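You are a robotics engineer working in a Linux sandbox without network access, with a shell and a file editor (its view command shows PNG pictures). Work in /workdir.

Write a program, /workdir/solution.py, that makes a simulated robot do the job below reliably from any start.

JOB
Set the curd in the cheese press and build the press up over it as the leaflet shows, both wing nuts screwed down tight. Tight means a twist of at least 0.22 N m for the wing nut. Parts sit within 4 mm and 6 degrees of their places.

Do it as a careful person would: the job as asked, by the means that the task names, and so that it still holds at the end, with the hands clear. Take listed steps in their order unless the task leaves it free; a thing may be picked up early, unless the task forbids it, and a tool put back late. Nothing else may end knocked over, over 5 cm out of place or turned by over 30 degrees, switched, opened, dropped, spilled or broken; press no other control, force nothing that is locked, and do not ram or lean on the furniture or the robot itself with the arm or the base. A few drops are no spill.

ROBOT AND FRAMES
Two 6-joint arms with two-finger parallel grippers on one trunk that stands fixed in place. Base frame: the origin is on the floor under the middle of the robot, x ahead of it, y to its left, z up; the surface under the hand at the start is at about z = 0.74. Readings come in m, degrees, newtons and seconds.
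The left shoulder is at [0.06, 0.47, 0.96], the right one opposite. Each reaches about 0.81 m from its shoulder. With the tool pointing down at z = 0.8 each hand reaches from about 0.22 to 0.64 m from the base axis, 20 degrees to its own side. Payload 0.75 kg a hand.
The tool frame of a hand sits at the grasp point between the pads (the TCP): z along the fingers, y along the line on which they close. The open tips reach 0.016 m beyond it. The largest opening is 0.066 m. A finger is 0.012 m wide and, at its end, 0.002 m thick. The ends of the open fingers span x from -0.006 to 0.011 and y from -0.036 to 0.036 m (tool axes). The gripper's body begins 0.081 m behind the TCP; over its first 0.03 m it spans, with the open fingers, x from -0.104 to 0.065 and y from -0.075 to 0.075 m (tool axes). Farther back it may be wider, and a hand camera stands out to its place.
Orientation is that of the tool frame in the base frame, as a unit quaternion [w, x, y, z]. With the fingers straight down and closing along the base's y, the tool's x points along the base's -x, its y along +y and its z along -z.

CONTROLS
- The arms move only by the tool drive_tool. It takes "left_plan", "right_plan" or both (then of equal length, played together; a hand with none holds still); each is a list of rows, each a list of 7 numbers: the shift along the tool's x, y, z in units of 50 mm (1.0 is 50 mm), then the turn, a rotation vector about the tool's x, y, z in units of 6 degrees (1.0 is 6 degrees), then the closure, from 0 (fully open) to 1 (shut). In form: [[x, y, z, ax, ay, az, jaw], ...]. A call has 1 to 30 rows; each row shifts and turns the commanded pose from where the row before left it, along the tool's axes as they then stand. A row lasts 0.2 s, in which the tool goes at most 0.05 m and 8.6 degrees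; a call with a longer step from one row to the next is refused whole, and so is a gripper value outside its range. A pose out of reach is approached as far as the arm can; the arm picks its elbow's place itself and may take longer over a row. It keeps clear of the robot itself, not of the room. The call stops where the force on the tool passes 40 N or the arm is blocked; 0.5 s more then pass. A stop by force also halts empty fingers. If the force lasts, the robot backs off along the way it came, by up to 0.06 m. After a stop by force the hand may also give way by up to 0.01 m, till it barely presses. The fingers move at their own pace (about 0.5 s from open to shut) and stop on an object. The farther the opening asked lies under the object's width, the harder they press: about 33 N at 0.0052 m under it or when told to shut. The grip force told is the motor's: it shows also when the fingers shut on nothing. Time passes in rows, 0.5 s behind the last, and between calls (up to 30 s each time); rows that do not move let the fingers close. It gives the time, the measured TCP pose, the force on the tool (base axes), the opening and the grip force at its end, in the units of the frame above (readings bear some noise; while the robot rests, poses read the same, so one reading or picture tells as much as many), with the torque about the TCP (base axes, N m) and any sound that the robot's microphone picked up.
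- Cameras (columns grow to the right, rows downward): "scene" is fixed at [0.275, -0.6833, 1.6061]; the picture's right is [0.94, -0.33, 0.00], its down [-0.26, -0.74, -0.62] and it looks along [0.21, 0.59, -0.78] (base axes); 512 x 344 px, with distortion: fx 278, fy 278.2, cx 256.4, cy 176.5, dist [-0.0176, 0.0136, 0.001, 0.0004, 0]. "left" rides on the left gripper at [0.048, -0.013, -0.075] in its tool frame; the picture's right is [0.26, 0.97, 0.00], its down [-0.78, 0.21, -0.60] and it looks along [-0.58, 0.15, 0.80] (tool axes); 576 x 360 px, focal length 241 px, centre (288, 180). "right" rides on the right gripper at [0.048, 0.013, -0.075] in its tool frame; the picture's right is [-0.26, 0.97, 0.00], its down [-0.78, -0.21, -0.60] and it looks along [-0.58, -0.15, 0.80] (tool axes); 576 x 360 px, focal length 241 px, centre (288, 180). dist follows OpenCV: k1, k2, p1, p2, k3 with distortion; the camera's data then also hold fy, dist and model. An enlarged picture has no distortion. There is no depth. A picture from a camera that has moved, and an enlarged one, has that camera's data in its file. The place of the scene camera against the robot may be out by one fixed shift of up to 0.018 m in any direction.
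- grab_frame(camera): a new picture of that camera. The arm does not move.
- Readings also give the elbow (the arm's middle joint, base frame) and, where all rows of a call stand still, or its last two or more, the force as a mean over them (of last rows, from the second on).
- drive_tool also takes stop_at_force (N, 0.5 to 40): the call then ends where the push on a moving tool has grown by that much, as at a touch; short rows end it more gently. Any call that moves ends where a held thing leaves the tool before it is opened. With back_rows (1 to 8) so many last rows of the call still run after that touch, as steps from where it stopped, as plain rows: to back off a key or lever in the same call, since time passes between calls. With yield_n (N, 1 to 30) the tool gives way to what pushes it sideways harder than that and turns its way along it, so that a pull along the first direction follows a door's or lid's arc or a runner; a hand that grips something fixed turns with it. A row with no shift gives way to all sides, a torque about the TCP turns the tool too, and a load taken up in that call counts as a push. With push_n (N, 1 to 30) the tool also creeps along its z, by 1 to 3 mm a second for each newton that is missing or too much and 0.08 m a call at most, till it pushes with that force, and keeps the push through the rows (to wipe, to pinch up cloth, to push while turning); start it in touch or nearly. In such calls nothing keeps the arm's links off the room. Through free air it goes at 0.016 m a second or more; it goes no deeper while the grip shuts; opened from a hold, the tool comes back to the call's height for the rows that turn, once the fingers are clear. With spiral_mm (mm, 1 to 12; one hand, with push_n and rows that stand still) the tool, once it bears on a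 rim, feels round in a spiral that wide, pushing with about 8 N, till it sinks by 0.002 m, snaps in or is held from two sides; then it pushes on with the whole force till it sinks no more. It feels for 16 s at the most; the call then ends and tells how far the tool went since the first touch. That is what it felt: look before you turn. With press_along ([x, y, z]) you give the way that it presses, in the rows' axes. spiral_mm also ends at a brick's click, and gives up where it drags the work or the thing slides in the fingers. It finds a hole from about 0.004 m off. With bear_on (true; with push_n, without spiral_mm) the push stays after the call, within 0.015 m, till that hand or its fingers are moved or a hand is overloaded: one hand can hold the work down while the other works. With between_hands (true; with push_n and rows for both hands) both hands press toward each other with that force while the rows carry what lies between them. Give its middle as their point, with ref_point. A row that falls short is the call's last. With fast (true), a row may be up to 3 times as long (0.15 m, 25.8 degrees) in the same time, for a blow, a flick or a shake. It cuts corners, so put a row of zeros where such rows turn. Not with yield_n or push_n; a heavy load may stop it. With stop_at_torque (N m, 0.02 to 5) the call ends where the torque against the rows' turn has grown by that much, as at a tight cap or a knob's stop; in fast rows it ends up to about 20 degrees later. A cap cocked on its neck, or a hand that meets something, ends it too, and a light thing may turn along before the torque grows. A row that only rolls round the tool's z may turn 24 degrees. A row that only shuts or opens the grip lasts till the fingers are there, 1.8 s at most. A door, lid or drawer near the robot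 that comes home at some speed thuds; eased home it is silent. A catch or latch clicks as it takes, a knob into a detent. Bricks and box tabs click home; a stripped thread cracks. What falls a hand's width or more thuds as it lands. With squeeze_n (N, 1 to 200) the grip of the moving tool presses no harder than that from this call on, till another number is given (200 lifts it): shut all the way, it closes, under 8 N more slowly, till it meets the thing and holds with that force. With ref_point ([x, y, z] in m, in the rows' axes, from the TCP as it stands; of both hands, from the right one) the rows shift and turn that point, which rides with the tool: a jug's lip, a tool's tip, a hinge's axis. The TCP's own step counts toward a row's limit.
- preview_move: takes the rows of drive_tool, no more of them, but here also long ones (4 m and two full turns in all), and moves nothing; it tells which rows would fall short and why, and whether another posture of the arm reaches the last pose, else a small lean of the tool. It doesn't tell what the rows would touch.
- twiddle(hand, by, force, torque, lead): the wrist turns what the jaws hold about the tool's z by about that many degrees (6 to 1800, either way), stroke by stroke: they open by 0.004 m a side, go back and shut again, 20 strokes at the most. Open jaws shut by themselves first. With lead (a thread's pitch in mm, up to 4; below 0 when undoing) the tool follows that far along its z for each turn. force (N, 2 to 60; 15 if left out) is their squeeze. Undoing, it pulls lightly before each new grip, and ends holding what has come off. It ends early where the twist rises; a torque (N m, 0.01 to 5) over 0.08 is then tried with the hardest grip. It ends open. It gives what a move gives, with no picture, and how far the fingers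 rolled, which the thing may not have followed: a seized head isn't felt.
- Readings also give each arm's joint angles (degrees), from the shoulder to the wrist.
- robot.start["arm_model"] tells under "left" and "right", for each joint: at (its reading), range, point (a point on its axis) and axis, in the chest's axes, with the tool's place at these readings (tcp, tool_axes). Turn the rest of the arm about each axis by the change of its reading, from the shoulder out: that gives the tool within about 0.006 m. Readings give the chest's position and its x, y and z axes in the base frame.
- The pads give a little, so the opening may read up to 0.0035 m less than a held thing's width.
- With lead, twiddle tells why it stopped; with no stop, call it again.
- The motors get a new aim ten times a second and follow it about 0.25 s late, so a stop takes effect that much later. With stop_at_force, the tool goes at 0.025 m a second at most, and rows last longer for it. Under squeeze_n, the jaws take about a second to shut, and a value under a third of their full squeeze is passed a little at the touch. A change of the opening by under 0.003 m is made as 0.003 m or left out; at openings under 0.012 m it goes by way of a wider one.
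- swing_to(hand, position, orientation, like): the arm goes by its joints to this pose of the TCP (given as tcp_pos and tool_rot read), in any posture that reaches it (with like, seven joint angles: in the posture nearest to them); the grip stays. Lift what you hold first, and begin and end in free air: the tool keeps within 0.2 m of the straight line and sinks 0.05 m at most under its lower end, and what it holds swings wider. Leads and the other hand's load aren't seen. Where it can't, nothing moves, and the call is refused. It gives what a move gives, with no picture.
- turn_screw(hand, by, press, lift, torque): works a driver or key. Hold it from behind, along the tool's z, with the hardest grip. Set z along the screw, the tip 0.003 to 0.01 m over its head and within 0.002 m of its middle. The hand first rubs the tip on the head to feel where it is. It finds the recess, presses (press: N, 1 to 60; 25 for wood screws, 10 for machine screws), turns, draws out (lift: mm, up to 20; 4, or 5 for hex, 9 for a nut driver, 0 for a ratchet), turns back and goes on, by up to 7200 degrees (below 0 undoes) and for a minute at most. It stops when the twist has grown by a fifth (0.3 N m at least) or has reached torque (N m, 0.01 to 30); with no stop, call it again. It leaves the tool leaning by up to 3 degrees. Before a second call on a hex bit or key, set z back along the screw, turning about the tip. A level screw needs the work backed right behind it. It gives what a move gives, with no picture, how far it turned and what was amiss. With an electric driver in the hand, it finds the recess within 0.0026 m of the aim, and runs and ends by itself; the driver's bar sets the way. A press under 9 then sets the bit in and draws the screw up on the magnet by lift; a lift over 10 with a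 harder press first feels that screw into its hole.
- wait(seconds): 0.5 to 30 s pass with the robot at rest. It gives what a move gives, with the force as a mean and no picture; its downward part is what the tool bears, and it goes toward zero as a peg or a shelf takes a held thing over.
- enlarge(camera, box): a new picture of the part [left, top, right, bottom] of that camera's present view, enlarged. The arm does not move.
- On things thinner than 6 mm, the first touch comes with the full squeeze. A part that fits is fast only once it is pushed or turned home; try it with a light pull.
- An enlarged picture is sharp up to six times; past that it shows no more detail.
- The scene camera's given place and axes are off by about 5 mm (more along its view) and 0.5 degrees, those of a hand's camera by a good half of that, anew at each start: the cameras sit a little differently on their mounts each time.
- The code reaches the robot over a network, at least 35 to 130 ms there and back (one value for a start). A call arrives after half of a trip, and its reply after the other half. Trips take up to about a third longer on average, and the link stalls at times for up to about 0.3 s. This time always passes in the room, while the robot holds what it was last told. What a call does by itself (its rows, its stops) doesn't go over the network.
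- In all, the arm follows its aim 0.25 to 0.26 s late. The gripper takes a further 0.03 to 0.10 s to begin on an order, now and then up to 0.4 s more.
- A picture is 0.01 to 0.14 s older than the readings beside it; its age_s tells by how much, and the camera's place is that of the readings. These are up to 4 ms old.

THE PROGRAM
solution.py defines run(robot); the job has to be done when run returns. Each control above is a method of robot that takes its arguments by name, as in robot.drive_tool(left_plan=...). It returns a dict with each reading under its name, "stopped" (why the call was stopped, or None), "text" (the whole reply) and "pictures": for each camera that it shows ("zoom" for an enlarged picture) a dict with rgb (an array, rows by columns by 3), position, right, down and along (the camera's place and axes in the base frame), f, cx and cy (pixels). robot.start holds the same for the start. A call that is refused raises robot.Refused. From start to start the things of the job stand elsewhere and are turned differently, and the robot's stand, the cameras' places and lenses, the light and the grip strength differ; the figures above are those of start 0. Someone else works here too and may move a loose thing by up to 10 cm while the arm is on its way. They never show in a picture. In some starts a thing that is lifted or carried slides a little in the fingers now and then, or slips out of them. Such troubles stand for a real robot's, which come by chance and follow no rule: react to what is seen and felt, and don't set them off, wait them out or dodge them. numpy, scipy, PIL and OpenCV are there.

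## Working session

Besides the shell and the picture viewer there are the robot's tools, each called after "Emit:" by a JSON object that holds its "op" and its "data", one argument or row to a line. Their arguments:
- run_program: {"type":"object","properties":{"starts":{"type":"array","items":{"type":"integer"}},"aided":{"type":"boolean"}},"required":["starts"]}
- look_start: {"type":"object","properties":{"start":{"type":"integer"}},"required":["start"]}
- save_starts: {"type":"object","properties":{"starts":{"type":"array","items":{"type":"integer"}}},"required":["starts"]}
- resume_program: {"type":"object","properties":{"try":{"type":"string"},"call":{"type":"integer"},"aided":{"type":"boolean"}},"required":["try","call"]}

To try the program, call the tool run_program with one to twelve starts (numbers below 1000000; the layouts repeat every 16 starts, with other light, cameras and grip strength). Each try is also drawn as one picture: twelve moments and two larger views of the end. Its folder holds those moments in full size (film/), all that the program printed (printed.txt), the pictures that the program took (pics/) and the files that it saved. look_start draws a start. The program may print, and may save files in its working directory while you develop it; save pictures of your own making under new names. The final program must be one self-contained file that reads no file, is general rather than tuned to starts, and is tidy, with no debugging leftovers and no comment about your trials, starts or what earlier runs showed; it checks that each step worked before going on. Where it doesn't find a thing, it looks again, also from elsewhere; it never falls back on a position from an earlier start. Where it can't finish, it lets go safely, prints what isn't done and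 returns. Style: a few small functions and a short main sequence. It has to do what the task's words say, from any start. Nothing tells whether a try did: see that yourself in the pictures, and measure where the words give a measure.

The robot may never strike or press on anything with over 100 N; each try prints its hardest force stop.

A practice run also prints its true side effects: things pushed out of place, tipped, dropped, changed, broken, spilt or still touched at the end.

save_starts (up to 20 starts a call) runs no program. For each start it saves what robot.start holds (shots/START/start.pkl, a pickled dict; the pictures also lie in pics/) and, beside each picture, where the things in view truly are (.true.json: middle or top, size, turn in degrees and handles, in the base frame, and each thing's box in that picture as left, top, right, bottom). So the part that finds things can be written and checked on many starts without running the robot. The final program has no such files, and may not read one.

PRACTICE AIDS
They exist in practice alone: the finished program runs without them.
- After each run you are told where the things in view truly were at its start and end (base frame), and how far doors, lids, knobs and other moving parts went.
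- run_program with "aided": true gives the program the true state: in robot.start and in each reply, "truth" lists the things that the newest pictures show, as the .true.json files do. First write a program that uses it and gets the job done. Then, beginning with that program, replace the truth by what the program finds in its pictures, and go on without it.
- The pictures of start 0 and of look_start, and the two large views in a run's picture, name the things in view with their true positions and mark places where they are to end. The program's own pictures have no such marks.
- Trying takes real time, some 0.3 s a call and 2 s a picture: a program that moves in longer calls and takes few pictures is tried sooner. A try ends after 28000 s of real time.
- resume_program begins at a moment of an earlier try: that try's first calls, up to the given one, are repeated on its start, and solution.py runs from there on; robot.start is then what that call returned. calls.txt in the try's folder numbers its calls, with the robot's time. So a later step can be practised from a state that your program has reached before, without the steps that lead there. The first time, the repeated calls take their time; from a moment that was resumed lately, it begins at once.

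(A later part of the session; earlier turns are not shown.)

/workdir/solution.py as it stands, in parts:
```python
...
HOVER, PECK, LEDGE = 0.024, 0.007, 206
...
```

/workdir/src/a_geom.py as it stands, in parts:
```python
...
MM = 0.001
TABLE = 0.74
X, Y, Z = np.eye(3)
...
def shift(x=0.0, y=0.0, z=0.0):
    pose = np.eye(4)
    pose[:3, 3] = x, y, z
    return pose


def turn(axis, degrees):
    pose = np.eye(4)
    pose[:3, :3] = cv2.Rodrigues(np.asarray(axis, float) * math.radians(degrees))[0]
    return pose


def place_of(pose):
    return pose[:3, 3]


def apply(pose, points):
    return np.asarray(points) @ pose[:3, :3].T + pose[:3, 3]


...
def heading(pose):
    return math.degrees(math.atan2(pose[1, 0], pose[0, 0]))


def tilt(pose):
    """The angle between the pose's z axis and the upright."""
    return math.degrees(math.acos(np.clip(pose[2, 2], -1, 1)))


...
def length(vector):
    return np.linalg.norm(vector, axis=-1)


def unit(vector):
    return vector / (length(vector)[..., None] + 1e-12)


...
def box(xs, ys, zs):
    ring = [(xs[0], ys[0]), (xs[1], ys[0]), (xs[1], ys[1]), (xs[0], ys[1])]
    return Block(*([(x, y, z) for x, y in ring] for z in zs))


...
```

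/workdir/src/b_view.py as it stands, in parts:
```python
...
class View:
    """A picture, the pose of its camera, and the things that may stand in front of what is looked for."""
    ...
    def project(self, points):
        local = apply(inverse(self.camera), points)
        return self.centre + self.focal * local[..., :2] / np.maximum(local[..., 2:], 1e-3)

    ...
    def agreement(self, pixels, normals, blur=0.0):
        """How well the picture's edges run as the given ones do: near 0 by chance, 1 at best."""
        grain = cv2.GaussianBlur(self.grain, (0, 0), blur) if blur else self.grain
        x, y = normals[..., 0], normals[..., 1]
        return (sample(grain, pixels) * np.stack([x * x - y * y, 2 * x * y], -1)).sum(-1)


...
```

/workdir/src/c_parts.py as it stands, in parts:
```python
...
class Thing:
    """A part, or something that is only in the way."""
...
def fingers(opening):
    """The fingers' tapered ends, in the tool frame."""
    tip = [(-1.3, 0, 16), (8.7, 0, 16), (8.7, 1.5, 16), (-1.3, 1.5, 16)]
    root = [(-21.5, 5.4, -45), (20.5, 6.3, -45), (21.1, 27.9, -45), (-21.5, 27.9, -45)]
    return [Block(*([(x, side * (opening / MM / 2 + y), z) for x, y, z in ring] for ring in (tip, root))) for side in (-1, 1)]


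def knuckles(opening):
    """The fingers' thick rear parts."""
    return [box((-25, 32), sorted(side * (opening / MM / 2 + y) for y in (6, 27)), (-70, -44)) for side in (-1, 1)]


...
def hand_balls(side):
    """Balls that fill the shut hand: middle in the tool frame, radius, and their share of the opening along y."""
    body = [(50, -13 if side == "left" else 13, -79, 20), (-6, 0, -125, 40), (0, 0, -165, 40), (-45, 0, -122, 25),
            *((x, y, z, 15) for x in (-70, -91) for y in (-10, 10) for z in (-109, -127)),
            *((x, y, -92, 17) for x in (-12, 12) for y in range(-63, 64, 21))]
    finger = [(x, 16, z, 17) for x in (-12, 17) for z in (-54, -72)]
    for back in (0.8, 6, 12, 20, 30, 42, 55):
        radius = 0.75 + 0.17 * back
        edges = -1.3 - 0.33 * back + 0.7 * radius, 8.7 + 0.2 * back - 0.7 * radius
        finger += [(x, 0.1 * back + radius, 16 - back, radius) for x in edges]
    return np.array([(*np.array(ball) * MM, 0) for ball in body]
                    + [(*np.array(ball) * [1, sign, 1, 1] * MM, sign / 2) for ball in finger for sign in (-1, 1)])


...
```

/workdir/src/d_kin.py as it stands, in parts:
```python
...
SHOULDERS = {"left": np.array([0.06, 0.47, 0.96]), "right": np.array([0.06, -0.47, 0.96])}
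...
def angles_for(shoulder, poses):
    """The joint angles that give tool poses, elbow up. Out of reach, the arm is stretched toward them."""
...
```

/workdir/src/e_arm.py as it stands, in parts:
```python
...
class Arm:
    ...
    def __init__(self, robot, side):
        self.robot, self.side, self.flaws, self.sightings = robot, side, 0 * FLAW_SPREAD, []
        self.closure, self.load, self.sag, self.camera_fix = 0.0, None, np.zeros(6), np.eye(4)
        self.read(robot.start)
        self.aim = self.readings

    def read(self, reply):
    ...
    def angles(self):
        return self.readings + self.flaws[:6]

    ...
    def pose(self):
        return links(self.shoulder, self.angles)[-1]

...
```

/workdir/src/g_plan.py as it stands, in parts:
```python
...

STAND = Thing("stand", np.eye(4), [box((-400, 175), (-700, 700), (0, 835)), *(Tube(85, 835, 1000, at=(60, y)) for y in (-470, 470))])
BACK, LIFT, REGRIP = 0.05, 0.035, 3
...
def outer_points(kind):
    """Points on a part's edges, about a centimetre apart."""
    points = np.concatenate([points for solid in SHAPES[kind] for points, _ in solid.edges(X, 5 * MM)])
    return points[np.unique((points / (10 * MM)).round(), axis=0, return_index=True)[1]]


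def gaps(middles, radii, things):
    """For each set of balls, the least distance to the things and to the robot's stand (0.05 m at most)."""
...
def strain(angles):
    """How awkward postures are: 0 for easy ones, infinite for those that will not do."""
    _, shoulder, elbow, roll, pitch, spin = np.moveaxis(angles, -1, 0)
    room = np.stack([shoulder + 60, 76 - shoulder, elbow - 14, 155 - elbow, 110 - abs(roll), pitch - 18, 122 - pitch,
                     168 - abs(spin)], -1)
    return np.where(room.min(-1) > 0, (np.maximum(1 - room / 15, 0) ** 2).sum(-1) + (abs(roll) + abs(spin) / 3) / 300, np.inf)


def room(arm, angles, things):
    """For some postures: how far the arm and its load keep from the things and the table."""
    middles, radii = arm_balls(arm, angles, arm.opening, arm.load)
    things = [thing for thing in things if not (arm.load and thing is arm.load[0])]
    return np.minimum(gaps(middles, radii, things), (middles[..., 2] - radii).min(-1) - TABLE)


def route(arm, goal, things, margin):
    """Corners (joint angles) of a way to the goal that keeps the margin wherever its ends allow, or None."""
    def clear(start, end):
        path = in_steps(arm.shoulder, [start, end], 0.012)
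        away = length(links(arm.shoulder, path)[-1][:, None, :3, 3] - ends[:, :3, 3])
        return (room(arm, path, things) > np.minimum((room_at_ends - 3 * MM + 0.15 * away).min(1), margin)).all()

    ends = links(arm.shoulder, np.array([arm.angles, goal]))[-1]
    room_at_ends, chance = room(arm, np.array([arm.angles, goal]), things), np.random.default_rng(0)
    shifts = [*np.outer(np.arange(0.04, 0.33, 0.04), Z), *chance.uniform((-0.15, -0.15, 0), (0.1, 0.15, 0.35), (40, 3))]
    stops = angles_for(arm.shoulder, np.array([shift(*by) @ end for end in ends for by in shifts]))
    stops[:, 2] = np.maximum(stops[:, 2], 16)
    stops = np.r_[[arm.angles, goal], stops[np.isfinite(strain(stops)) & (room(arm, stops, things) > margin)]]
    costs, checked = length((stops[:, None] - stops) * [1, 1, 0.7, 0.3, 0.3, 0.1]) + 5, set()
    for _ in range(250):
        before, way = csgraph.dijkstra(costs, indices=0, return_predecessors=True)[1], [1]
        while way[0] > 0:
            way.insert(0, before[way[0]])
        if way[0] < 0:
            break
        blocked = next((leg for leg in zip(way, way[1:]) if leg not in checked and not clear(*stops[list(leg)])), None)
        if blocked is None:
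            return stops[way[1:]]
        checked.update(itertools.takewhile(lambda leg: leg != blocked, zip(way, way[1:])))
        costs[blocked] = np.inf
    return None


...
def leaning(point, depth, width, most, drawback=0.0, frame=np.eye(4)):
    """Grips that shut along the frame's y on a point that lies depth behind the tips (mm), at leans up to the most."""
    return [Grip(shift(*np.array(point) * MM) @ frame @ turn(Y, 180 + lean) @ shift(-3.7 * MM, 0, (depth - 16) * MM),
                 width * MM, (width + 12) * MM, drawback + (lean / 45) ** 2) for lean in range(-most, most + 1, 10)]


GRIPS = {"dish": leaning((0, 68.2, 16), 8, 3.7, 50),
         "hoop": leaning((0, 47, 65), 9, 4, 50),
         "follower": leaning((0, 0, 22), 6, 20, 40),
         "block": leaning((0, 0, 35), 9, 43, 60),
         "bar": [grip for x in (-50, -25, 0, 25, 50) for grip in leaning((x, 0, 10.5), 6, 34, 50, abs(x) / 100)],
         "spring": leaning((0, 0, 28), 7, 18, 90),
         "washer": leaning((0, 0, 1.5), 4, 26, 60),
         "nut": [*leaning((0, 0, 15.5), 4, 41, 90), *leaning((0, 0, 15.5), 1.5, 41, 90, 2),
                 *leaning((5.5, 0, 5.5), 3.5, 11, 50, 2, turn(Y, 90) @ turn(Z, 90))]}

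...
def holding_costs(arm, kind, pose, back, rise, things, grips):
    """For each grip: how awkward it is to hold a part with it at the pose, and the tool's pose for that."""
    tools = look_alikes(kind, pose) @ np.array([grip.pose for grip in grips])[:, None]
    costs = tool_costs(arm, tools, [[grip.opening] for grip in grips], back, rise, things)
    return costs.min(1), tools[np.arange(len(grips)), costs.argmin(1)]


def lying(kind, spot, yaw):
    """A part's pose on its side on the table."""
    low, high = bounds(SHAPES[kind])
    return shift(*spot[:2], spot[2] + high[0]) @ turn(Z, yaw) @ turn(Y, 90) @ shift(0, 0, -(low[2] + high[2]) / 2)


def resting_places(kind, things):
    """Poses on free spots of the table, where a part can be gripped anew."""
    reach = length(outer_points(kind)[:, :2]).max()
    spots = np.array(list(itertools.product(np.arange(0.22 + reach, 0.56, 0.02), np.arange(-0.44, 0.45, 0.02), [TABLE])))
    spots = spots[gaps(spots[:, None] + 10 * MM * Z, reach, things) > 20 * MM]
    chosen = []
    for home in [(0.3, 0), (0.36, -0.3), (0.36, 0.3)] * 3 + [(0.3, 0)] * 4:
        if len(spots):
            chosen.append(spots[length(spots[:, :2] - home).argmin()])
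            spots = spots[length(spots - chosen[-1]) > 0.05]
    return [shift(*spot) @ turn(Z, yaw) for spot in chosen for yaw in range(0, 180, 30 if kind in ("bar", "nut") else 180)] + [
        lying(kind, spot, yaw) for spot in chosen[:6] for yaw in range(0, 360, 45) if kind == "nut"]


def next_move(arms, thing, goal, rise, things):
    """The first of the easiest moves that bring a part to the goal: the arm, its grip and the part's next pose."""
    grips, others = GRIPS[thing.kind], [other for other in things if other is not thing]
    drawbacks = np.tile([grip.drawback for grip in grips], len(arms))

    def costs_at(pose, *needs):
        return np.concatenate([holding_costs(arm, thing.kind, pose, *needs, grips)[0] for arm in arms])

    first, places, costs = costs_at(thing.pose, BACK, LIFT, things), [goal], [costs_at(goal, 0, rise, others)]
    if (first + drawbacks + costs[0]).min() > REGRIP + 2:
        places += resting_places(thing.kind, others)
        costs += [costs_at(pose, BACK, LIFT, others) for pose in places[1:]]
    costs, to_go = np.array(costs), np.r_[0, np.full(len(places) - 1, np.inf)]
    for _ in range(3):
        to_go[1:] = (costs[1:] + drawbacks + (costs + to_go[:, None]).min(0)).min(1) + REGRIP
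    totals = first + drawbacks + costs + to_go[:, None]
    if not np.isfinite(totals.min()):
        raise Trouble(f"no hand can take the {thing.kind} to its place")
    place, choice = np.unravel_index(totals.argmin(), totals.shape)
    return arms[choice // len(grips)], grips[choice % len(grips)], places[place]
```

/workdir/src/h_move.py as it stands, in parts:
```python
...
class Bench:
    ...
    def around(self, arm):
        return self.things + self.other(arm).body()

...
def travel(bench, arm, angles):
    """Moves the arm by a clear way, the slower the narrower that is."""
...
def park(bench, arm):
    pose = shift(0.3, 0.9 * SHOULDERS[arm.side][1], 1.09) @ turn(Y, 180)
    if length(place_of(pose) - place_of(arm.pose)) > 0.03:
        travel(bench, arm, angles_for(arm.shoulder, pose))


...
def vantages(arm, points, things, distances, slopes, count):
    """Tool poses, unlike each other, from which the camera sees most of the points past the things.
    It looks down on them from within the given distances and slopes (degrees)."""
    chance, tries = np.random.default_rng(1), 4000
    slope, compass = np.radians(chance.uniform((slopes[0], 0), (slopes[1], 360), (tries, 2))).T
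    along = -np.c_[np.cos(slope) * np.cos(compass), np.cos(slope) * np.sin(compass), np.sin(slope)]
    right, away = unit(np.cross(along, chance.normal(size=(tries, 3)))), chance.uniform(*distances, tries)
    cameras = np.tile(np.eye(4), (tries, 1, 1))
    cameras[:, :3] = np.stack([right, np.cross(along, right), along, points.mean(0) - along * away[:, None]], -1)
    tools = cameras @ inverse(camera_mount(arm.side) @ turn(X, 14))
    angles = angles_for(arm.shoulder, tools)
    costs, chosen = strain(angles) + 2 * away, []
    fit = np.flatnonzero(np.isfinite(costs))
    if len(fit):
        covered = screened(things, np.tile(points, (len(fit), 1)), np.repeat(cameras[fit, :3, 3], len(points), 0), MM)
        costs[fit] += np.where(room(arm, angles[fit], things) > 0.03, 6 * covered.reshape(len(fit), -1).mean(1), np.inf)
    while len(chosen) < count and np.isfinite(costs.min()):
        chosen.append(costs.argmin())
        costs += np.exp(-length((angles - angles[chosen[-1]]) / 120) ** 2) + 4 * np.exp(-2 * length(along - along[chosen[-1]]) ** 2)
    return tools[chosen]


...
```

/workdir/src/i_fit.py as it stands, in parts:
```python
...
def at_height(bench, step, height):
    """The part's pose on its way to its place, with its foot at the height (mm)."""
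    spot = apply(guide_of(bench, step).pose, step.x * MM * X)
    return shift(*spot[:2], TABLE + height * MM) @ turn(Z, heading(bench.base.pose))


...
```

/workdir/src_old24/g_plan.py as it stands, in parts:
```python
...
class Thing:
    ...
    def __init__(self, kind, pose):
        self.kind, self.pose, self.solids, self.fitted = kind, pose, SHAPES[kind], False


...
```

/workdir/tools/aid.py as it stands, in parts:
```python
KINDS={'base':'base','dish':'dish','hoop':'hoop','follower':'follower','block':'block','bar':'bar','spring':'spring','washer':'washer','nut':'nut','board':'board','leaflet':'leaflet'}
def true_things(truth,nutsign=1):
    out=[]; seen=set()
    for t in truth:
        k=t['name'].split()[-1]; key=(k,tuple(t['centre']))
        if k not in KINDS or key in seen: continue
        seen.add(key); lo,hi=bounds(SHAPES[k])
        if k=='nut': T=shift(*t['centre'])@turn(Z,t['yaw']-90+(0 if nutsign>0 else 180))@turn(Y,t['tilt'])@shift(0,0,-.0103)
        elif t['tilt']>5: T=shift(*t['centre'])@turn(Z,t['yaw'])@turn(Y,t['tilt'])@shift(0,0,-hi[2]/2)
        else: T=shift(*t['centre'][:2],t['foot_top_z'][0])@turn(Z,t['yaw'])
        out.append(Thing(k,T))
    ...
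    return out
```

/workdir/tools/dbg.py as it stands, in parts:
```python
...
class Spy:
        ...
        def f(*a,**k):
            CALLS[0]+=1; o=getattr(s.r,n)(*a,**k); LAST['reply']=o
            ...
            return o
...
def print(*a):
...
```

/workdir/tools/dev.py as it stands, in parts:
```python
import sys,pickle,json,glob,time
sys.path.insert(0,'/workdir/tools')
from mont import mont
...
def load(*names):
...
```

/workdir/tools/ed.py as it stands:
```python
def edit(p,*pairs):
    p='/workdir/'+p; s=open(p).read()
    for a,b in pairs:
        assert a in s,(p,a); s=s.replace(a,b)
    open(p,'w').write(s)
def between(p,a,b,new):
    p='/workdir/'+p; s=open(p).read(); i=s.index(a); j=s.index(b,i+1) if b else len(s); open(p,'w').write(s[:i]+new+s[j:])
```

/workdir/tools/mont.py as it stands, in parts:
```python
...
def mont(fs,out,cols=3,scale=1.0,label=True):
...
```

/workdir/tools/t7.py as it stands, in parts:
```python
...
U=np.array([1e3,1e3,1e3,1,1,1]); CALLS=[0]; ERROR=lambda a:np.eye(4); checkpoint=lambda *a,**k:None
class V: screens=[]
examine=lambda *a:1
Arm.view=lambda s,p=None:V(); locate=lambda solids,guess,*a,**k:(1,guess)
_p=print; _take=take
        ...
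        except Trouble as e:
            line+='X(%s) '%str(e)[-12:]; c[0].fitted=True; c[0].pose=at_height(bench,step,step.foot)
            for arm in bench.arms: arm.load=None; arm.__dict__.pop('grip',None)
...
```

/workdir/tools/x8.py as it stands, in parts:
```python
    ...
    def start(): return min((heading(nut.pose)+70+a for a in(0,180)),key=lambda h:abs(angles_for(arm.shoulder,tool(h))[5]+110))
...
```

```bash
cd /workdir; cat > /tmp/e.py <<'E'
import sys; sys.path.insert(0,'/workdir/tools')
from ed import *
edit('tools/t7.py',('class V: screens=[]','class V:\n    def __init__(s): s.screens=[]; s.camera=np.eye(4)'))
edit('src/g_plan.py',('''"washer": leaning((0, 0, 1.5), 4, 26, 60),''','''"washer": [*leaning((0, 0, 1.5), 4, 26, 60), *leaning((0, 0, 1.5), 1.5, 26, 30, 1.5)],'''))
between('src/g_plan.py','def resting_places','def next_move','''def resting_places(kind, things):
    """Poses on free spots of the table, where a part can be gripped anew."""
    spots = np.array(list(itertools.product(np.arange(0.24, 0.58, 0.02), np.arange(-0.5, 0.51, 0.02), [TABLE])))
    stances = [turn(Z, yaw) for yaw in range(0, 180, 30 if kind in ("bar", "nut") else 180)]
    stances += [lying(kind, np.zeros(3), yaw) for yaw in range(0, 360, 45) if kind in ("nut", "spring")]
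    places = []
    for stance in stances:
        points = spots[:, None] + apply(stance, outer_points(kind)[::1 + len(outer_points(kind)) // 40])
        free = spots[(gaps(points, 0, things) > 25 * MM) & (points[..., 0].min(1) > 0.22)]
        for home in [(0.3, 0), (0.36, -0.3), (0.36, 0.3), (0.3, 0), (0.3, 0), (0.5, -0.45)] * (1 if len(stances) > 1 else 3):
            if len(free):
                places.append(shift(*free[length(free[:, :2] - home).argmin()]) @ stance)
                free = free[length(free[:, :2] - places[-1][:2, 3]) > 0.06]
    return places


''')
E
python3 /tmp/e.py; cd tools; export OMP_NUM_THREADS=1; (timeout 570 python3 t7.py 0 1 4 7 8 9 > /tmp/a.txt 2>&1 &  timeout 570 python3 t7.py 10 11 12 14 15 3 > /tmp/b.txt 2>&1; wait); cat /tmp/a.txt /tmp/b.txt
```

```text
0: dish:L0 X(no clear way) hoop:L30 follower:L20 block:R0 bar:X(to its place) spring:R10 spring:R40 bar:R10 washer:R0 washer:R40 nut:X(to its place) nut:R50  201 1578 35
1: dish:L10 hoop:L20 follower:L20 block:L20 bar:X(to its place) spring:R30 spring:L30 bar:R10 washer:R0 washer:R20 X(no clear way) nut:R80 nut:R40  225 1865 43
4: dish:L0 hoop:L40 follower:L10 block:L0 X(no clear way) bar:R20 spring:R0 spring:X(to its place) bar:R20 washer:R10 washer:R40 nut:R50 nut:X(to its place)  206 1678 50
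7: dish:L0 hoop:L40 follower:L10 block:L10 bar:R40 spring:R20 spring:R30 L0 bar:R40 washer:R20 washer:R0 L0 nut:R40  262 2041 42
8: dish:L0 hoop:L40 follower:L20 block:L0 bar:R30 spring:R30 spring:R50 bar:R30 washer:R10 washer:R0 L0 nut:R90 R40 nut:R90 R60  291 2334 61
9: dish:L10 hoop:L10 follower:L20 X(no clear way) block:L30 bar:X(to its place) spring:R0 spring:R10 bar:R10 washer:R0 washer:R10 X(no clear way) nut:R90 R50 nut:R90 R50  242 2038 74
10: dish:L0 hoop:L40 follower:L0 X(no clear way) block:L10 X(no clear way) bar:R10 spring:R10 spring:R40 bar:R10 washer:R0 X(no clear way) washer:R30 nut:R50 nut:X(to its place)  217 1769 66
11: dish:L0 hoop:L20 follower:L20 block:L30 bar:R10 spring:R0 bar:R0 washer:R0 washer:R0 nut:R50 nut:R50 X(no clear way)  225 1676 35
12: dish:L20 hoop:L20 follower:L30 block:L30 bar:R0 L40 spring:R0 L50 bar:R50 washer:X(to its place) washer:R30 nut:X(to its place) nut:R50  215 1679 28
14: dish:L0 hoop:L0 follower:L10 block:L10 bar:R0 L0 L20 spring:L40 spring:L0 bar:R0 L20 washer:X(to its place) washer:R0 L0 nut:R90 L50 nut:R90 L60  312 2310 52
15: dish:L0 hoop:L40 follower:L20 block:L20 bar:R30 spring:R10 spring:R50 bar:R30 washer:R10 washer:R50 nut:R90 R40 nut:R60  267 2093 43
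3: dish:L0 X(no clear way) hoop:L0 follower:L0 block:L0 X(no clear way) bar:R20 spring:R20 spring:L0 bar:R20 washer:R0 washer:R40 nut:R90 R40 nut:R90 R50  269 2139 64
```

```bash
cd /workdir/tools; export OMP_NUM_THREADS=1; cat > t13.py <<'E'
src=open('t7.py').read().replace("line+='X(%s) '","import traceback; _p([f.name for f in traceback.extract_tb(e.__traceback__)][1:],[(a.side,place_of(a.pose),a.angles.round(),room(a,a.angles[None],bench.around(a))) for a in bench.arms]); line+='X(%s) '")
exec(src)
E
python3 t13.py 3 10
```

```text
['fit_part', 'finish', 'seat', 'watch', 'go', 'travel'] [('left', array([0.3251, 0.0385, 0.8091]), array([ -58.,   52.,   66.,    0.,   62., -145.]), array([0.0136])), ('right', array([0.1359, 0.0888, 0.8995]), array([ 98.,  64.,  39., -49.,  88., 127.]), array([0.0386]))]
['fit_part', 'finish', 'seat', 'watch', 'go', 'travel'] [('left', array([0.3955, 0.0283, 0.902 ]), array([-53.,  57.,  38.,   0.,  85.,  -5.]), array([0.0102])), ('right', array([0.284 , 0.0589, 0.9143]), array([ 84.,  59.,  51., -61.,  78., 136.]), array([0.0374]))]
3: dish:L0 X(no clear way) hoop:L0 follower:L0 block:L0 X(no clear way) bar:R20 spring:R20 spring:L0 bar:R20 washer:R0 washer:R40 nut:R90 R40 nut:R90 R50  269 2139 64
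['fit_part', 'finish', 'seat', 'watch', 'go', 'travel'] [('left', array([ 0.3655, -0.0034,  0.887 ]), array([-57.,  60.,  35.,   0.,  85.,   9.]), array([0.01])), ('right', array([0.2322, 0.021 , 0.8922]), array([ 90.,  53.,  66., -59.,  79., 114.]), array([0.0366]))]
['fit_part', 'finish', 'seat', 'watch', 'go', 'travel'] [('left', array([ 0.365 , -0.0022,  0.9025]), array([-57.,  50.,  51.,  -2.,  69.,  10.]), array([0.0103])), ('right', array([0.2093, 0.0615, 0.951 ]), array([ 91.,  56.,  46., -54.,  88., 147.]), array([0.05]))]
['fit_part', 'finish', 'seat', 'watch', 'go', 'travel'] [('left', array([ 0.1909, -0.0453,  1.0022]), array([-97.,  50.,  61.,  74.,  90., -13.]), array([0.05])), ('right', array([ 0.3319, -0.0864,  0.997 ]), array([55., 34., 59.,  0., 87.,  1.]), array([0.0101]))]
['fit_part', 'next_move'] [('left', array([0.3587, 0.0077, 1.0383]), array([-43.,  36.,  60., -45.,  70.,  79.]), array([0.05])), ('right', array([ 0.3273, -0.0957,  1.0195]), array([ 47.,   7., 106.,  41.,  25., -53.]), array([0.0211]))]
10: dish:L0 hoop:L40 follower:L0 X(no clear way) block:L10 X(no clear way) bar:R10 spring:R10 spring:R40 bar:R10 washer:R0 X(no clear way) washer:R30 nut:R50 nut:X(to its place)  217 1769 64
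```

```bash
cd /workdir; cat > /tmp/e.py <<'E'
import sys; sys.path.insert(0,'/workdir/tools')
from ed import *
edit('src/e_arm.py',('''        self.read(robot.start)
''','''        self.rest = shift(0.3, 0.9 * SHOULDERS[side][1], 1.09) @ turn(Y, 180)
        self.read(robot.start)
'''))
edit('src/g_plan.py',('''np.array([shift(*by) @ end for end in ends for by in shifts]))''','''np.array([arm.rest, *(shift(*by) @ end for end in ends for by in shifts)]))'''),
('''    stops[:, 2] = np.maximum(stops[:, 2], 16)
''','''    stops[:, 2] = np.maximum(stops[:, 2], 16)
    stops = np.r_[stops, (stops[0] + stops[1::3]) / 2]
'''))
edit('src/h_move.py',('''    pose = shift(0.3, 0.9 * SHOULDERS[arm.side][1], 1.09) @ turn(Y, 180)
    if length(place_of(pose) - place_of(arm.pose)) > 0.03:
        travel(bench, arm, angles_for(arm.shoulder, pose))''','''    if length(place_of(arm.rest - arm.pose)) > 0.03:
        travel(bench, arm, angles_for(arm.shoulder, arm.rest))'''),
('''strain(angles) + 2 * away, []''','''strain(angles) + 2 * away + np.maximum(abs(angles[:, 0]) - 40, 0) / 15, []'''),
('''room(arm, angles[fit], things) > 0.03''','''room(arm, angles[fit], things) > 0.04'''))
E
python3 /tmp/e.py; cd tools; export OMP_NUM_THREADS=1; cat > t14.py <<'E'
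src=open('t7.py').read().replace("line+='X(%s) '","dbg(bench,step,c[0],e); line+='X(%s) '")
def dbg(bench,step,t,e):
    if 'no hand' not in str(e): return
    release=max(step.foot,min(step.entry,LEDGE)-PECK); goal=at_height(bench,step,release); others=[o for o in bench.things if o is not t]; G=GRIPS[t.kind]
    name=lambda g:'%d/%d'%(round(np.degrees(np.arctan2(g.pose[0,2],-g.pose[2,2]))),round(g.pose[0,3]*1e3/25))
    _p(step.kind,place_of(t.pose),round(heading(t.pose)),round(tilt(t.pose)),'goal',place_of(goal))
    for arm in bench.arms:
        for tag,c in(('pick',holding_costs(arm,t.kind,t.pose,BACK,LIFT,bench.things,G)[0]),('pick-free',holding_costs(arm,t.kind,t.pose,BACK,LIFT,[],G)[0]),('goal',holding_costs(arm,t.kind,goal,0,(step.entry-release+HOVER)*MM,others,G)[0]),('goal-free',holding_costs(arm,t.kind,goal,0,(step.entry-release+HOVER)*MM,[],G)[0])):
            _p('   ',arm.side,tag,' '.join(name(g) for g,v in zip(G,c) if np.isfinite(v))[:150])
exec(src)
E
(timeout 570 python3 t14.py 0 1 4 > /tmp/a.txt 2>&1 &  timeout 570 python3 t14.py 9 10 3 > /tmp/b.txt 2>&1; wait); cat /tmp/a.txt /tmp/b.txt
```

```text
bar [ 0.226 -0.338  0.74 ] -80 0 goal [ 0.425 -0.034  0.939]
    left pick 
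    left pick-free 
    left goal 50/-2 40/-2 30/-2 20/-2 50/-1 40/-1 30/-1 -40/-1 30/0 -30/0 -40/0 -50/0 50/1 40/1 -20/1 -30/1 -40/1 -50/1 50/2 40/2 -20/2 -30/2 -40/2 -50/2
    left goal-free 50/-2 40/-2 30/-2 20/-2 -40/-2 -50/-2 50/-1 40/-1 30/-1 -40/-1 -50/-1 50/0 40/0 30/0 -30/0 -40/0 -50/0 50/1 40/1 -20/1 -30/1 -40/1 -50/1 50/2 40/2 -20
    right pick 
    right pick-free 
    right goal 50/-2 40/-2 30/-2 20/-2 10/-2 0/-2 -20/-2 -30/-2 50/-1 40/-1 30/-1 20/-1 10/-1 -20/-1 -30/-1 -40/-1 30/0 20/0 10/0 -10/0 -20/0 -30/0 -40/0 -50/0 50/1 
    right goal-free 50/-2 40/-2 30/-2 20/-2 10/-2 0/-2 -20/-2 -30/-2 -40/-2 -50/-2 50/-1 40/-1 30/-1 20/-1 10/-1 -20/-1 -30/-1 -40/-1 -50/-1 50/0 40/0 30/0 20/0 10/0 -10/
nut [ 0.5808 -0.0248  0.748 ] -53 90 goal [ 0.4167 -0.1293  0.963 ]
    left pick 
    left pick-free 
    left goal 60/0 -50/0 60/0 -50/1
    left goal-free 80/0 70/0 60/0 -50/0 -60/0 -70/1 -80/0 80/-1 70/0 60/0 -50/1 -60/1 -70/1 -80/1
    right pick 
    right pick-free 
    right goal 80/0 70/0 60/0 50/0 40/0 30/0 20/0 10/0 0/0 -10/0 -20/0 -30/0 -40/0 -50/0 -60/0 -70/1 -80/0 80/-1 70/0 60/0 50/0 40/0 30/0 20/0 10/0 0/0 -10/0 -20/0 -
    right goal-free 80/0 70/0 60/0 50/0 40/0 30/0 20/0 10/0 0/0 -10/0 -20/0 -30/0 -40/0 -50/0 -60/0 -70/1 -80/0 80/-1 70/0 60/0 50/0 40/0 30/0 20/0 10/0 0/0 -10/0 -20/0 -
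0: dish:L0 hoop:L30 follower:L20 block:R0 bar:X(to its place) spring:R10 spring:R40 bar:R10 washer:R0 washer:R40 nut:X(to its place) nut:R50  203 1455 17
bar [ 0.224 -0.275  0.74 ] -93 0 goal [ 0.392 -0.069  0.939]
    left pick 
    left pick-free 
    left goal 50/-2 40/-2 30/-2 20/-2 50/-1 40/-1 30/-1 -40/-1 30/0 -30/0 -40/0 -50/0 50/1 40/1 -20/1 -30/1 -40/1 -50/1 50/2 40/2 -20/2 -30/2 -40/2 -50/2
    left goal-free 50/-2 40/-2 30/-2 20/-2 -40/-2 -50/-2 50/-1 40/-1 30/-1 -40/-1 -50/-1 50/0 40/0 30/0 -30/0 -40/0 -50/0 50/1 40/1 -20/1 -30/1 -40/1 -50/1 50/2 40/2 -20
    right pick 
    right pick-free 
    right goal 50/-2 40/-2 30/-2 20/-2 10/-2 0/-2 -10/-2 -20/-2 -30/-2 50/-1 40/-1 30/-1 20/-1 10/-1 0/-1 -10/-1 -20/-1 -30/-1 -40/-1 30/0 20/0 10/0 0/0 -10/0 -20/0 
    right goal-free 50/-2 40/-2 30/-2 20/-2 10/-2 0/-2 -10/-2 -20/-2 -30/-2 -40/-2 -50/-2 50/-1 40/-1 30/-1 20/-1 10/-1 0/-1 -10/-1 -20/-1 -30/-1 -40/-1 -50/-1 50/0 40/0 
1: dish:L10 hoop:L20 follower:L20 block:L20 bar:X(to its place) spring:R30 spring:L30 bar:R10 washer:R0 washer:R20 nut:R80 nut:R40  223 1659 16
spring [0.628 0.024 0.74 ] -82 0 goal [0.3733 0.1376 0.939 ]
    left pick 
    left pick-free 
    left goal 90/0 80/0 70/0 60/0 50/0 40/0 30/0 20/0 10/0 0/0 -10/0 -20/0 -30/0 -40/0 -50/0 -60/0 -70/0 -80/0 -90/0
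    left goal-free 90/0 80/0 70/0 60/0 50/0 40/0 30/0 20/0 10/0 0/0 -10/0 -20/0 -30/0 -40/0 -50/0 -60/0 -70/0 -80/0 -90/0
    right pick 
    right pick-free 
    right goal 90/0 80/0 70/0 60/0 50/0 40/0 -40/0 -50/0 -60/0 -70/0 -80/0 -90/0
    right goal-free 90/0 80/0 70/0 60/0 50/0 40/0 -40/0 -50/0 -60/0 -70/0 -80/0 -90/0
nut [ 0.5014 -0.0392  0.748 ] 98 90 goal [0.3733 0.1376 0.963 ]
    left pick 
    left pick-free 60/0 50/0 -40/0 -50/0 -60/0 60/0 50/0 40/0 -40/0 -50/1 -60/1
    left goal 90/0 80/0 70/0 60/0 50/0 40/0 30/0 20/0 10/0 0/0 -10/0 -20/0 -30/0 -40/0 -50/0 -60/0 -70/1 -80/0 -90/0 90/-1 80/-1 70/0 60/0 50/0 40/0 30/0 20/0 10/0 
    left goal-free 90/0 80/0 70/0 60/0 50/0 40/0 30/0 20/0 10/0 0/0 -10/0 -20/0 -30/0 -40/0 -50/0 -60/0 -70/1 -80/0 -90/0 90/-1 80/-1 70/0 60/0 50/0 40/0 30/0 20/0 10/0 
    right pick 
    right pick-free -90/1 -90/1 -90/1 -90/1
    right goal 60/0 50/0 -40/0 -50/0 60/0 50/0 -40/0 -50/1
    right goal-free 80/0 70/0 60/0 50/0 -40/0 -50/0 -60/0 -70/1 70/0 60/0 50/0 -40/0 -50/1 -60/1 -70/1
4: dish:L0 X(no clear way) hoop:L40 follower:L10 block:L0 bar:R20 spring:R0 spring:X(to its place) bar:R20 washer:R10 washer:R40 nut:R50 nut:X(to its place)  192 1353 24
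bar [ 0.232 -0.419  0.74 ] -91 0 goal [ 0.358 -0.091  0.939]
    left pick 
    left pick-free 
    left goal 50/-2 40/-2 30/-2 20/-2 50/-1 40/-1 30/-1 -40/-1 30/0 -30/0 -40/0 -50/0 50/1 40/1 -30/1 -40/1 -50/1 50/2 -20/2 -30/2 -40/2 -50/2
    left goal-free 50/-2 40/-2 30/-2 20/-2 -40/-2 -50/-2 50/-1 40/-1 30/-1 -40/-1 -50/-1 50/0 40/0 30/0 -30/0 -40/0 -50/0 50/1 40/1 -30/1 -40/1 -50/1 50/2 -20/2 -30/2 -4
    right pick 
    right pick-free 
    right goal 50/-2 40/-2 30/-2 20/-2 10/-2 0/-2 -10/-2 -20/-2 -30/-2 50/-1 40/-1 30/-1 20/-1 10/-1 0/-1 -10/-1 -20/-1 -30/-1 -40/-1 30/0 20/0 10/0 0/0 -10/0 -20/0 
    right goal-free 50/-2 40/-2 30/-2 20/-2 10/-2 0/-2 -10/-2 -20/-2 -30/-2 -40/-2 -50/-2 50/-1 40/-1 30/-1 20/-1 10/-1 0/-1 -10/-1 -20/-1 -30/-1 -40/-1 -50/-1 50/0 40/0 
9: dish:L10 hoop:L10 follower:L20 block:L30 bar:X(to its place) spring:R0 spring:R10 bar:R10 washer:R0 washer:R10 nut:R90 R50 nut:R90 R50  245 1691 20
nut [ 0.539  -0.0635  0.748 ] 39 90 goal [0.3983 0.0893 0.963 ]
    left pick 
    left pick-free 
    left goal 90/0 80/0 70/0 60/0 50/0 40/0 30/0 20/0 10/0 0/0 -10/0 -20/0 -30/0 -40/0 -50/0 -60/0 -70/1 -80/0 -90/0 90/-1 80/-1 70/0 60/0 50/0 40/0 30/0 20/0 10/0 
    left goal-free 90/0 80/0 70/0 60/0 50/0 40/0 30/0 20/0 10/0 0/0 -10/0 -20/0 -30/0 -40/0 -50/0 -60/0 -70/1 -80/0 -90/0 90/-1 80/-1 70/0 60/0 50/0 40/0 30/0 20/0 10/0 
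    right pick 
    right pick-free 
    right goal 50/0 40/0 30/0 -30/0 -40/0 -50/0 50/0 40/0 30/0 -30/0 -40/0 -50/1
    right goal-free 50/0 40/0 30/0 -30/0 -40/0 -50/0 50/0 40/0 30/0 -30/0 -40/0 -50/1
10: dish:L0 hoop:L40 follower:L0 block:L10 bar:R10 spring:R10 spring:R40 bar:R10 washer:R0 washer:R30 nut:R50 nut:X(to its place)  230 1576 17
3: dish:L0 hoop:L0 follower:L0 block:L0 bar:R20 spring:R20 spring:L0 bar:R20 washer:R0 washer:R40 nut:R90 R40 nut:R90 R50  272 1844 23
```

```bash
cd /workdir/tools; python3 - <<'E'
from dev import *
load()
s=pickle.load(open('/workdir/shots/3/start.pkl','rb'))
m=s['arm_model']; print(m.keys()); 
for j in m['right']['joints'] if isinstance(m['right'],dict) and 'joints' in m['right'] else m['right']: print(j)
L=pickle.load(open('/workdir/runs/025_start3/log.pkl','rb')); print(L[0]['q'],L[0]['raw'][2])
S=pickle.load(open('/workdir/runs/024_start3/survey.pkl','rb'))
mont([e['pic']['rgb'] for e in S['shots']],'/workdir/pics/m.png',6,.55)
E
```

```text
dict_keys(['left', 'right'])
at
range
point
axis
slides
tcp
tool_axes
[ 53.069   28.1777  58.4087 -12.4827  84.9311  52.6723] [53.1, 16.9, 0.0, 69.7, -12.5, 84.9, 52.6]
```

View /workdir/pics/m.png

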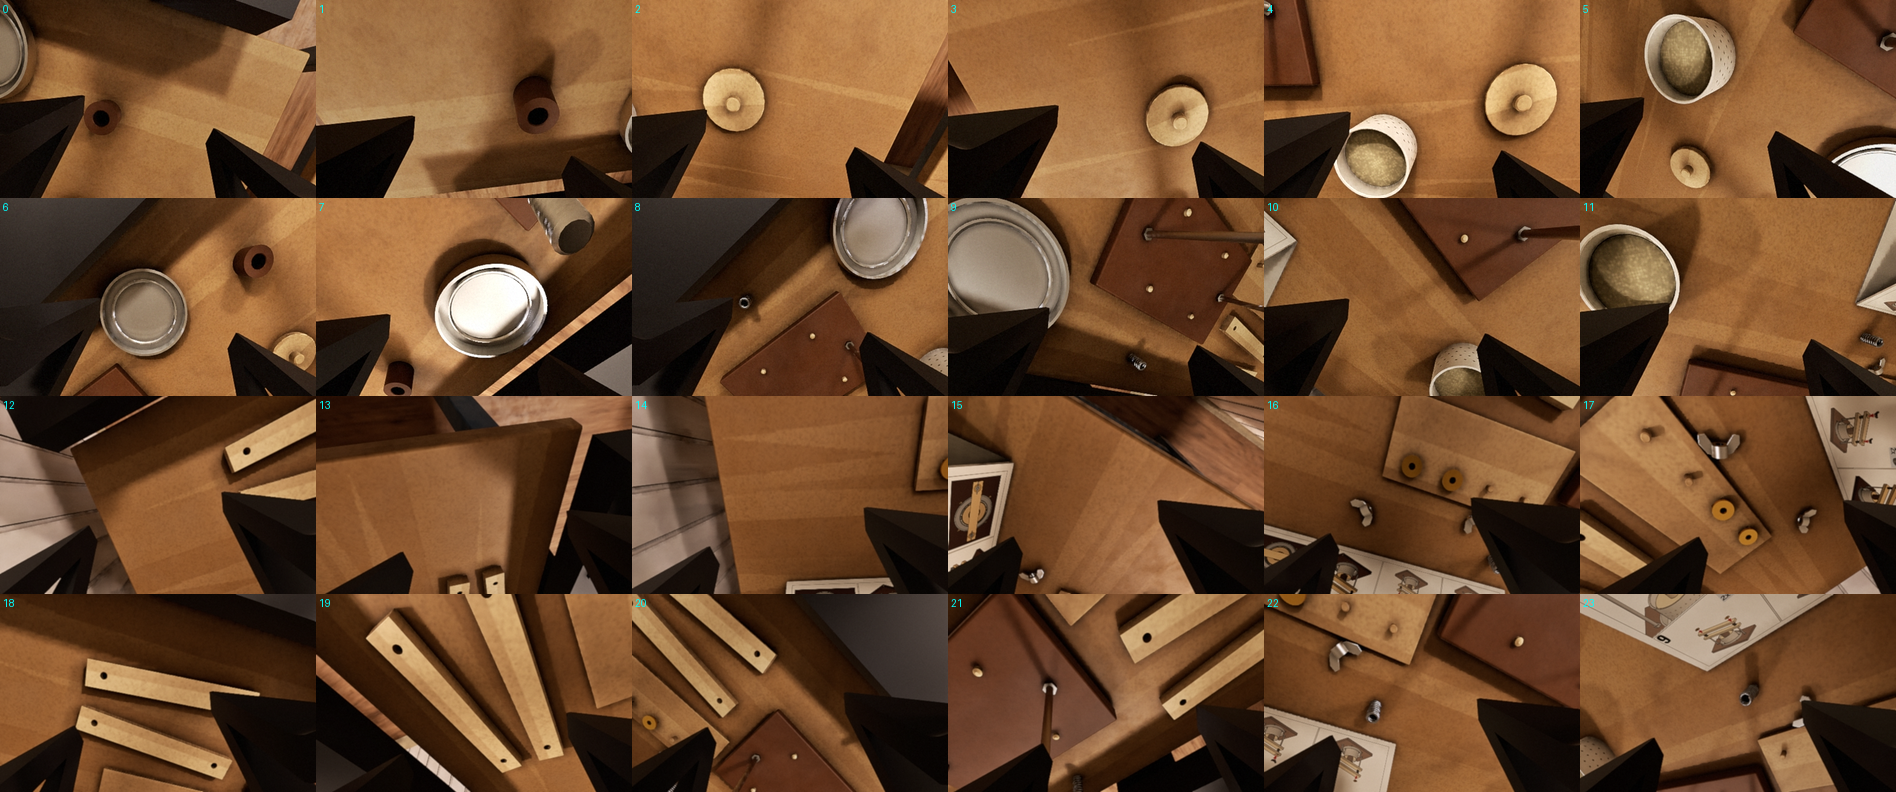

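```bash
cd /workdir/tools; python3 - <<'E'
from dev import *
load()
s=pickle.load(open('/workdir/shots/3/start.pkl','rb'))
print(s['arm_model']['right']['range'])
# stand edge: triangulate by scanning the height at which the edge's x agrees between views
for st in (3,5,6,13):
    S=pickle.load(open(f'/workdir/runs/024_start{st}/survey.pkl','rb'))
    V=[View(e['pic'],e['camera'],[Thing('h',e['tool'],fingers(e['opening'])+knuckles(e['opening']))]) for e in S['shots']]
    xs=np.arange(.1,.23,.001); zs=np.arange(.74,.9,.002); ys=np.arange(-.45,.45,.01); tot=np.zeros((len(zs),len(xs))); n=tot.copy()
    P=np.stack(np.meshgrid(zs,xs,ys,indexing='ij'),-1)[...,[1,2,0]].reshape(-1,3)
    for v in V:
        px=v.project(P); ok=((px>2)&(px<v.size-2)).all(1); 
        if not ok.any(): continue
        nr=unit(v.project(P+1e-4*Y)-px)[:,::-1]*[1,-1]; a=v.agreement(px,nr)*ok
        tot+=a.reshape(len(zs),len(xs),-1).sum(-1); n+=ok.reshape(len(zs),len(xs),-1).sum(-1)
    sc=tot/(n+30); pk=np.argwhere(sc==ndimage.maximum_filter(sc,7)); pk=pk[np.argsort(-sc[tuple(pk.T)])[:5]]
    print(st,[(round(xs[j],3),round(zs[i],3),round(sc[i,j],2)) for i,j in pk])
E
python3 mont.py 2 1.6 /workdir/start0/pics/000_scene.png /workdir/runs/024_start3/film/$(ls /workdir/runs/024_start3/film | head -1)
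```

```text
[[-175.0, 175.0], [-104.0, 70.0], [0.0, 0.0], [2.0, 178.0], [-175.0, 175.0], [-105.0, 126.0], [-175.0, 175.0]]
3 [(np.float64(0.181), np.float64(0.742), np.float64(0.44)), (np.float64(0.185), np.float64(0.746), np.float64(0.42)), (np.float64(0.195), np.float64(0.884), np.float64(0.4)), (np.float64(0.192), np.float64(0.776), np.float64(0.37)), (np.float64(0.171), np.float64(0.756), np.float64(0.35))]
5 [(np.float64(0.172), np.float64(0.744), np.float64(0.45)), (np.float64(0.176), np.float64(0.832), np.float64(0.36)), (np.float64(0.181), np.float64(0.776), np.float64(0.34)), (np.float64(0.188), np.float64(0.892), np.float64(0.33)), (np.float64(0.186), np.float64(0.882), np.float64(0.32))]
6 [(np.float64(0.173), np.float64(0.746), np.float64(0.44)), (np.float64(0.181), np.float64(0.776), np.float64(0.33)), (np.float64(0.189), np.float64(0.898), np.float64(0.26)), (np.float64(0.177), np.float64(0.834), np.float64(0.26)), (np.float64(0.189), np.float64(0.844), np.float64(0.25))]
13 [(np.float64(0.22), np.float64(0.74), np.float64(0.65)), (np.float64(0.18), np.float64(0.772), np.float64(0.5)), (np.float64(0.18), np.float64(0.836), np.float64(0.5)), (np.float64(0.226), np.float64(0.852), np.float64(0.35)), (np.float64(0.209), np.float64(0.822), np.float64(0.28))]
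```

View /workdir/pics/m.png

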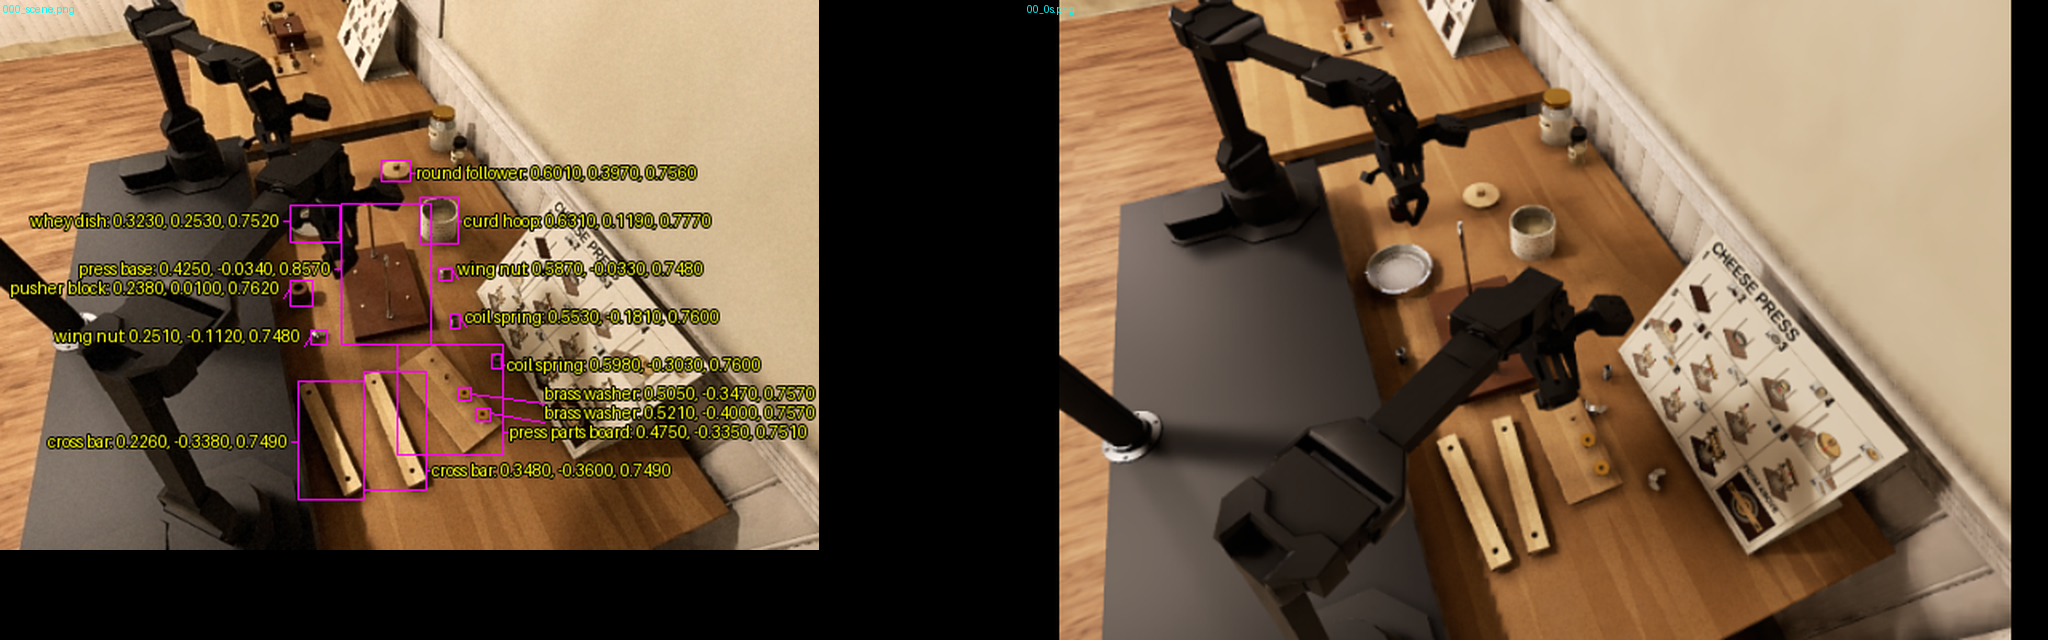

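```bash
cd /workdir
cat > /tmp/e.py <<'E'
import sys; sys.path.insert(0,'/workdir/tools')
from ed import *
edit('src/c_parts.py',('(x, y, -92, 17) for x in (-12, 12) for y in range(-63, 64, 21)','(x, y, -95, 15) for x in (-13, 13) for y in range(-63, 64, 18)'),
('[(x, 16, z, 17) for x in (-12, 17) for z in (-54, -72)]','[(x, 16, z, 12.5) for x in (-14, 3, 21) for z in (-52, -69)]'))
edit('src/g_plan.py',('box((-400, 175)','box((-400, 178)'),('76 - shoulder','79 - shoulder'),
('''for grip in leaning((x, 0, 10.5), 6, 34, 50, abs(x) / 100)],''','''for skew in (0, -10, 10)
                 for grip in leaning((x, 0, 10.5), 6, 34, 10 if skew else 50, abs(x) / 100 + abs(skew) / 5, turn(X, skew))],'''),
('''[*leaning((0, 0, 15.5), 4, 41, 90), *leaning((0, 0, 15.5), 1.5, 41, 90, 2),
                 *leaning((5.5, 0, 5.5), 3.5, 11, 50, 2, turn(Y, 90) @ turn(Z, 90))]}''','''[*leaning((0, 0, 15.5), 4, 41, 140), *leaning((0, 0, 15.5), 1.5, 41, 140, 2),
                 *(grip for spin in (90, -90) for grip in leaning((5.5, 0, 5.5), 3.5, 11, 50, 2, turn(Y, 90) @ turn(Z, spin)))]}'''),
('''    first, places, costs = costs_at(thing.pose, BACK, LIFT, things), [goal], [costs_at(goal, 0, rise, others)]
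''','''    askew = np.tile([np.inf if abs(grip.pose[2, 1]) > 0.01 else 0 for grip in grips], len(arms))
    first, places, costs = costs_at(thing.pose, BACK, LIFT, things), [goal], [costs_at(goal, 0, rise, others) + askew]
'''))
E
python3 /tmp/e.py; cd tools; export OMP_NUM_THREADS=1; (timeout 570 python3 t14.py 0 1 4 2 5 > /tmp/a.txt 2>&1 &  timeout 570 python3 t14.py 9 10 6 13 11 > /tmp/b.txt 2>&1; wait); cat /tmp/a.txt /tmp/b.txt | grep -v goal-free
```

```text
nut [ 0.5808 -0.0248  0.748 ] -53 90 goal [ 0.4167 -0.1293  0.963 ]
    left pick 
    left pick-free 
    left goal 60/0 -50/0 60/0 -50/1
    right pick 
    right pick-free -90/1 -90/1
    right goal 80/0 70/0 60/0 50/0 40/0 30/0 20/0 10/0 0/0 -10/0 -20/0 -30/0 -40/0 -50/0 -60/0 -70/1 -80/0 80/-1 70/0 60/0 50/0 40/0 30/0 20/0 10/0 0/0 -10/0 -20/0 -
0: dish:L0 hoop:L20 follower:L20 block:R0 bar:R10 R10 spring:R10 spring:R40 bar:R10 washer:R0 washer:R40 nut:X(to its place) nut:R50  250 1750 22
1: dish:L10 hoop:L20 follower:L20 block:L20 bar:R10 R0 spring:R30 spring:L30 bar:R10 washer:R0 washer:R20 nut:R80 nut:R40  266 1937 18
spring [0.628 0.024 0.74 ] -82 0 goal [0.3733 0.1376 0.939 ]
    left pick 
    left pick-free 60/0 50/0 -50/0
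    left goal 90/0 80/0 70/0 60/0 50/0 40/0 30/0 20/0 10/0 0/0 -10/0 -20/0 -30/0 -40/0 -50/0 -60/0 -70/0 -80/0 -90/0
    right pick 
    right pick-free 
    right goal 90/0 80/0 70/0 60/0 50/0 40/0 -40/0 -50/0 -60/0 -70/0 -80/0 -90/0
4: dish:L0 X(no clear way) hoop:L30 follower:L10 block:L0 bar:R20 spring:R0 spring:X(to its place) bar:R20 washer:R10 washer:R40 nut:R50 nut:R110 R50  223 1606 25
2: dish:L0 hoop:L10 follower:L20 block:L20 bar:R30 spring:L20 spring:R10 bar:R20 washer:R40 washer:R10 nut:R90 R50 nut:R90 R40  274 1886 19
5: dish:L0 hoop:L0 follower:L10 block:L10 bar:R30 spring:R10 spring:R50 bar:R20 washer:R0 washer:R50 nut:R90 R40 nut:R50  262 1912 24
9: dish:L10 hoop:L10 follower:L20 block:L20 bar:R10 spring:R0 spring:R10 bar:R10 washer:R0 washer:R10 nut:R90 R50 nut:R90 L40  277 1980 27
10: dish:L0 hoop:L40 follower:L0 block:L10 bar:R10 spring:R10 spring:R40 bar:R10 washer:R0 washer:R30 nut:R50 nut:R110 R50  259 1744 18
6: dish:L0 hoop:L0 follower:L10 block:L10 bar:R20 spring:R0 bar:R20 washer:R0 washer:R40 nut:R40 nut:R90 R40  236 1752 21
13: dish:L0 hoop:L20 follower:L10 block:L10 bar:R10 spring:L20 spring:R10 bar:R10 washer:R30 washer:R0 nut:L50  230 1588 18
11: dish:L0 hoop:L20 follower:L20 block:L30 bar:R10 spring:R0 bar:R0 washer:R0 washer:R0 nut:R50 nut:R50  222 1476 11
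```

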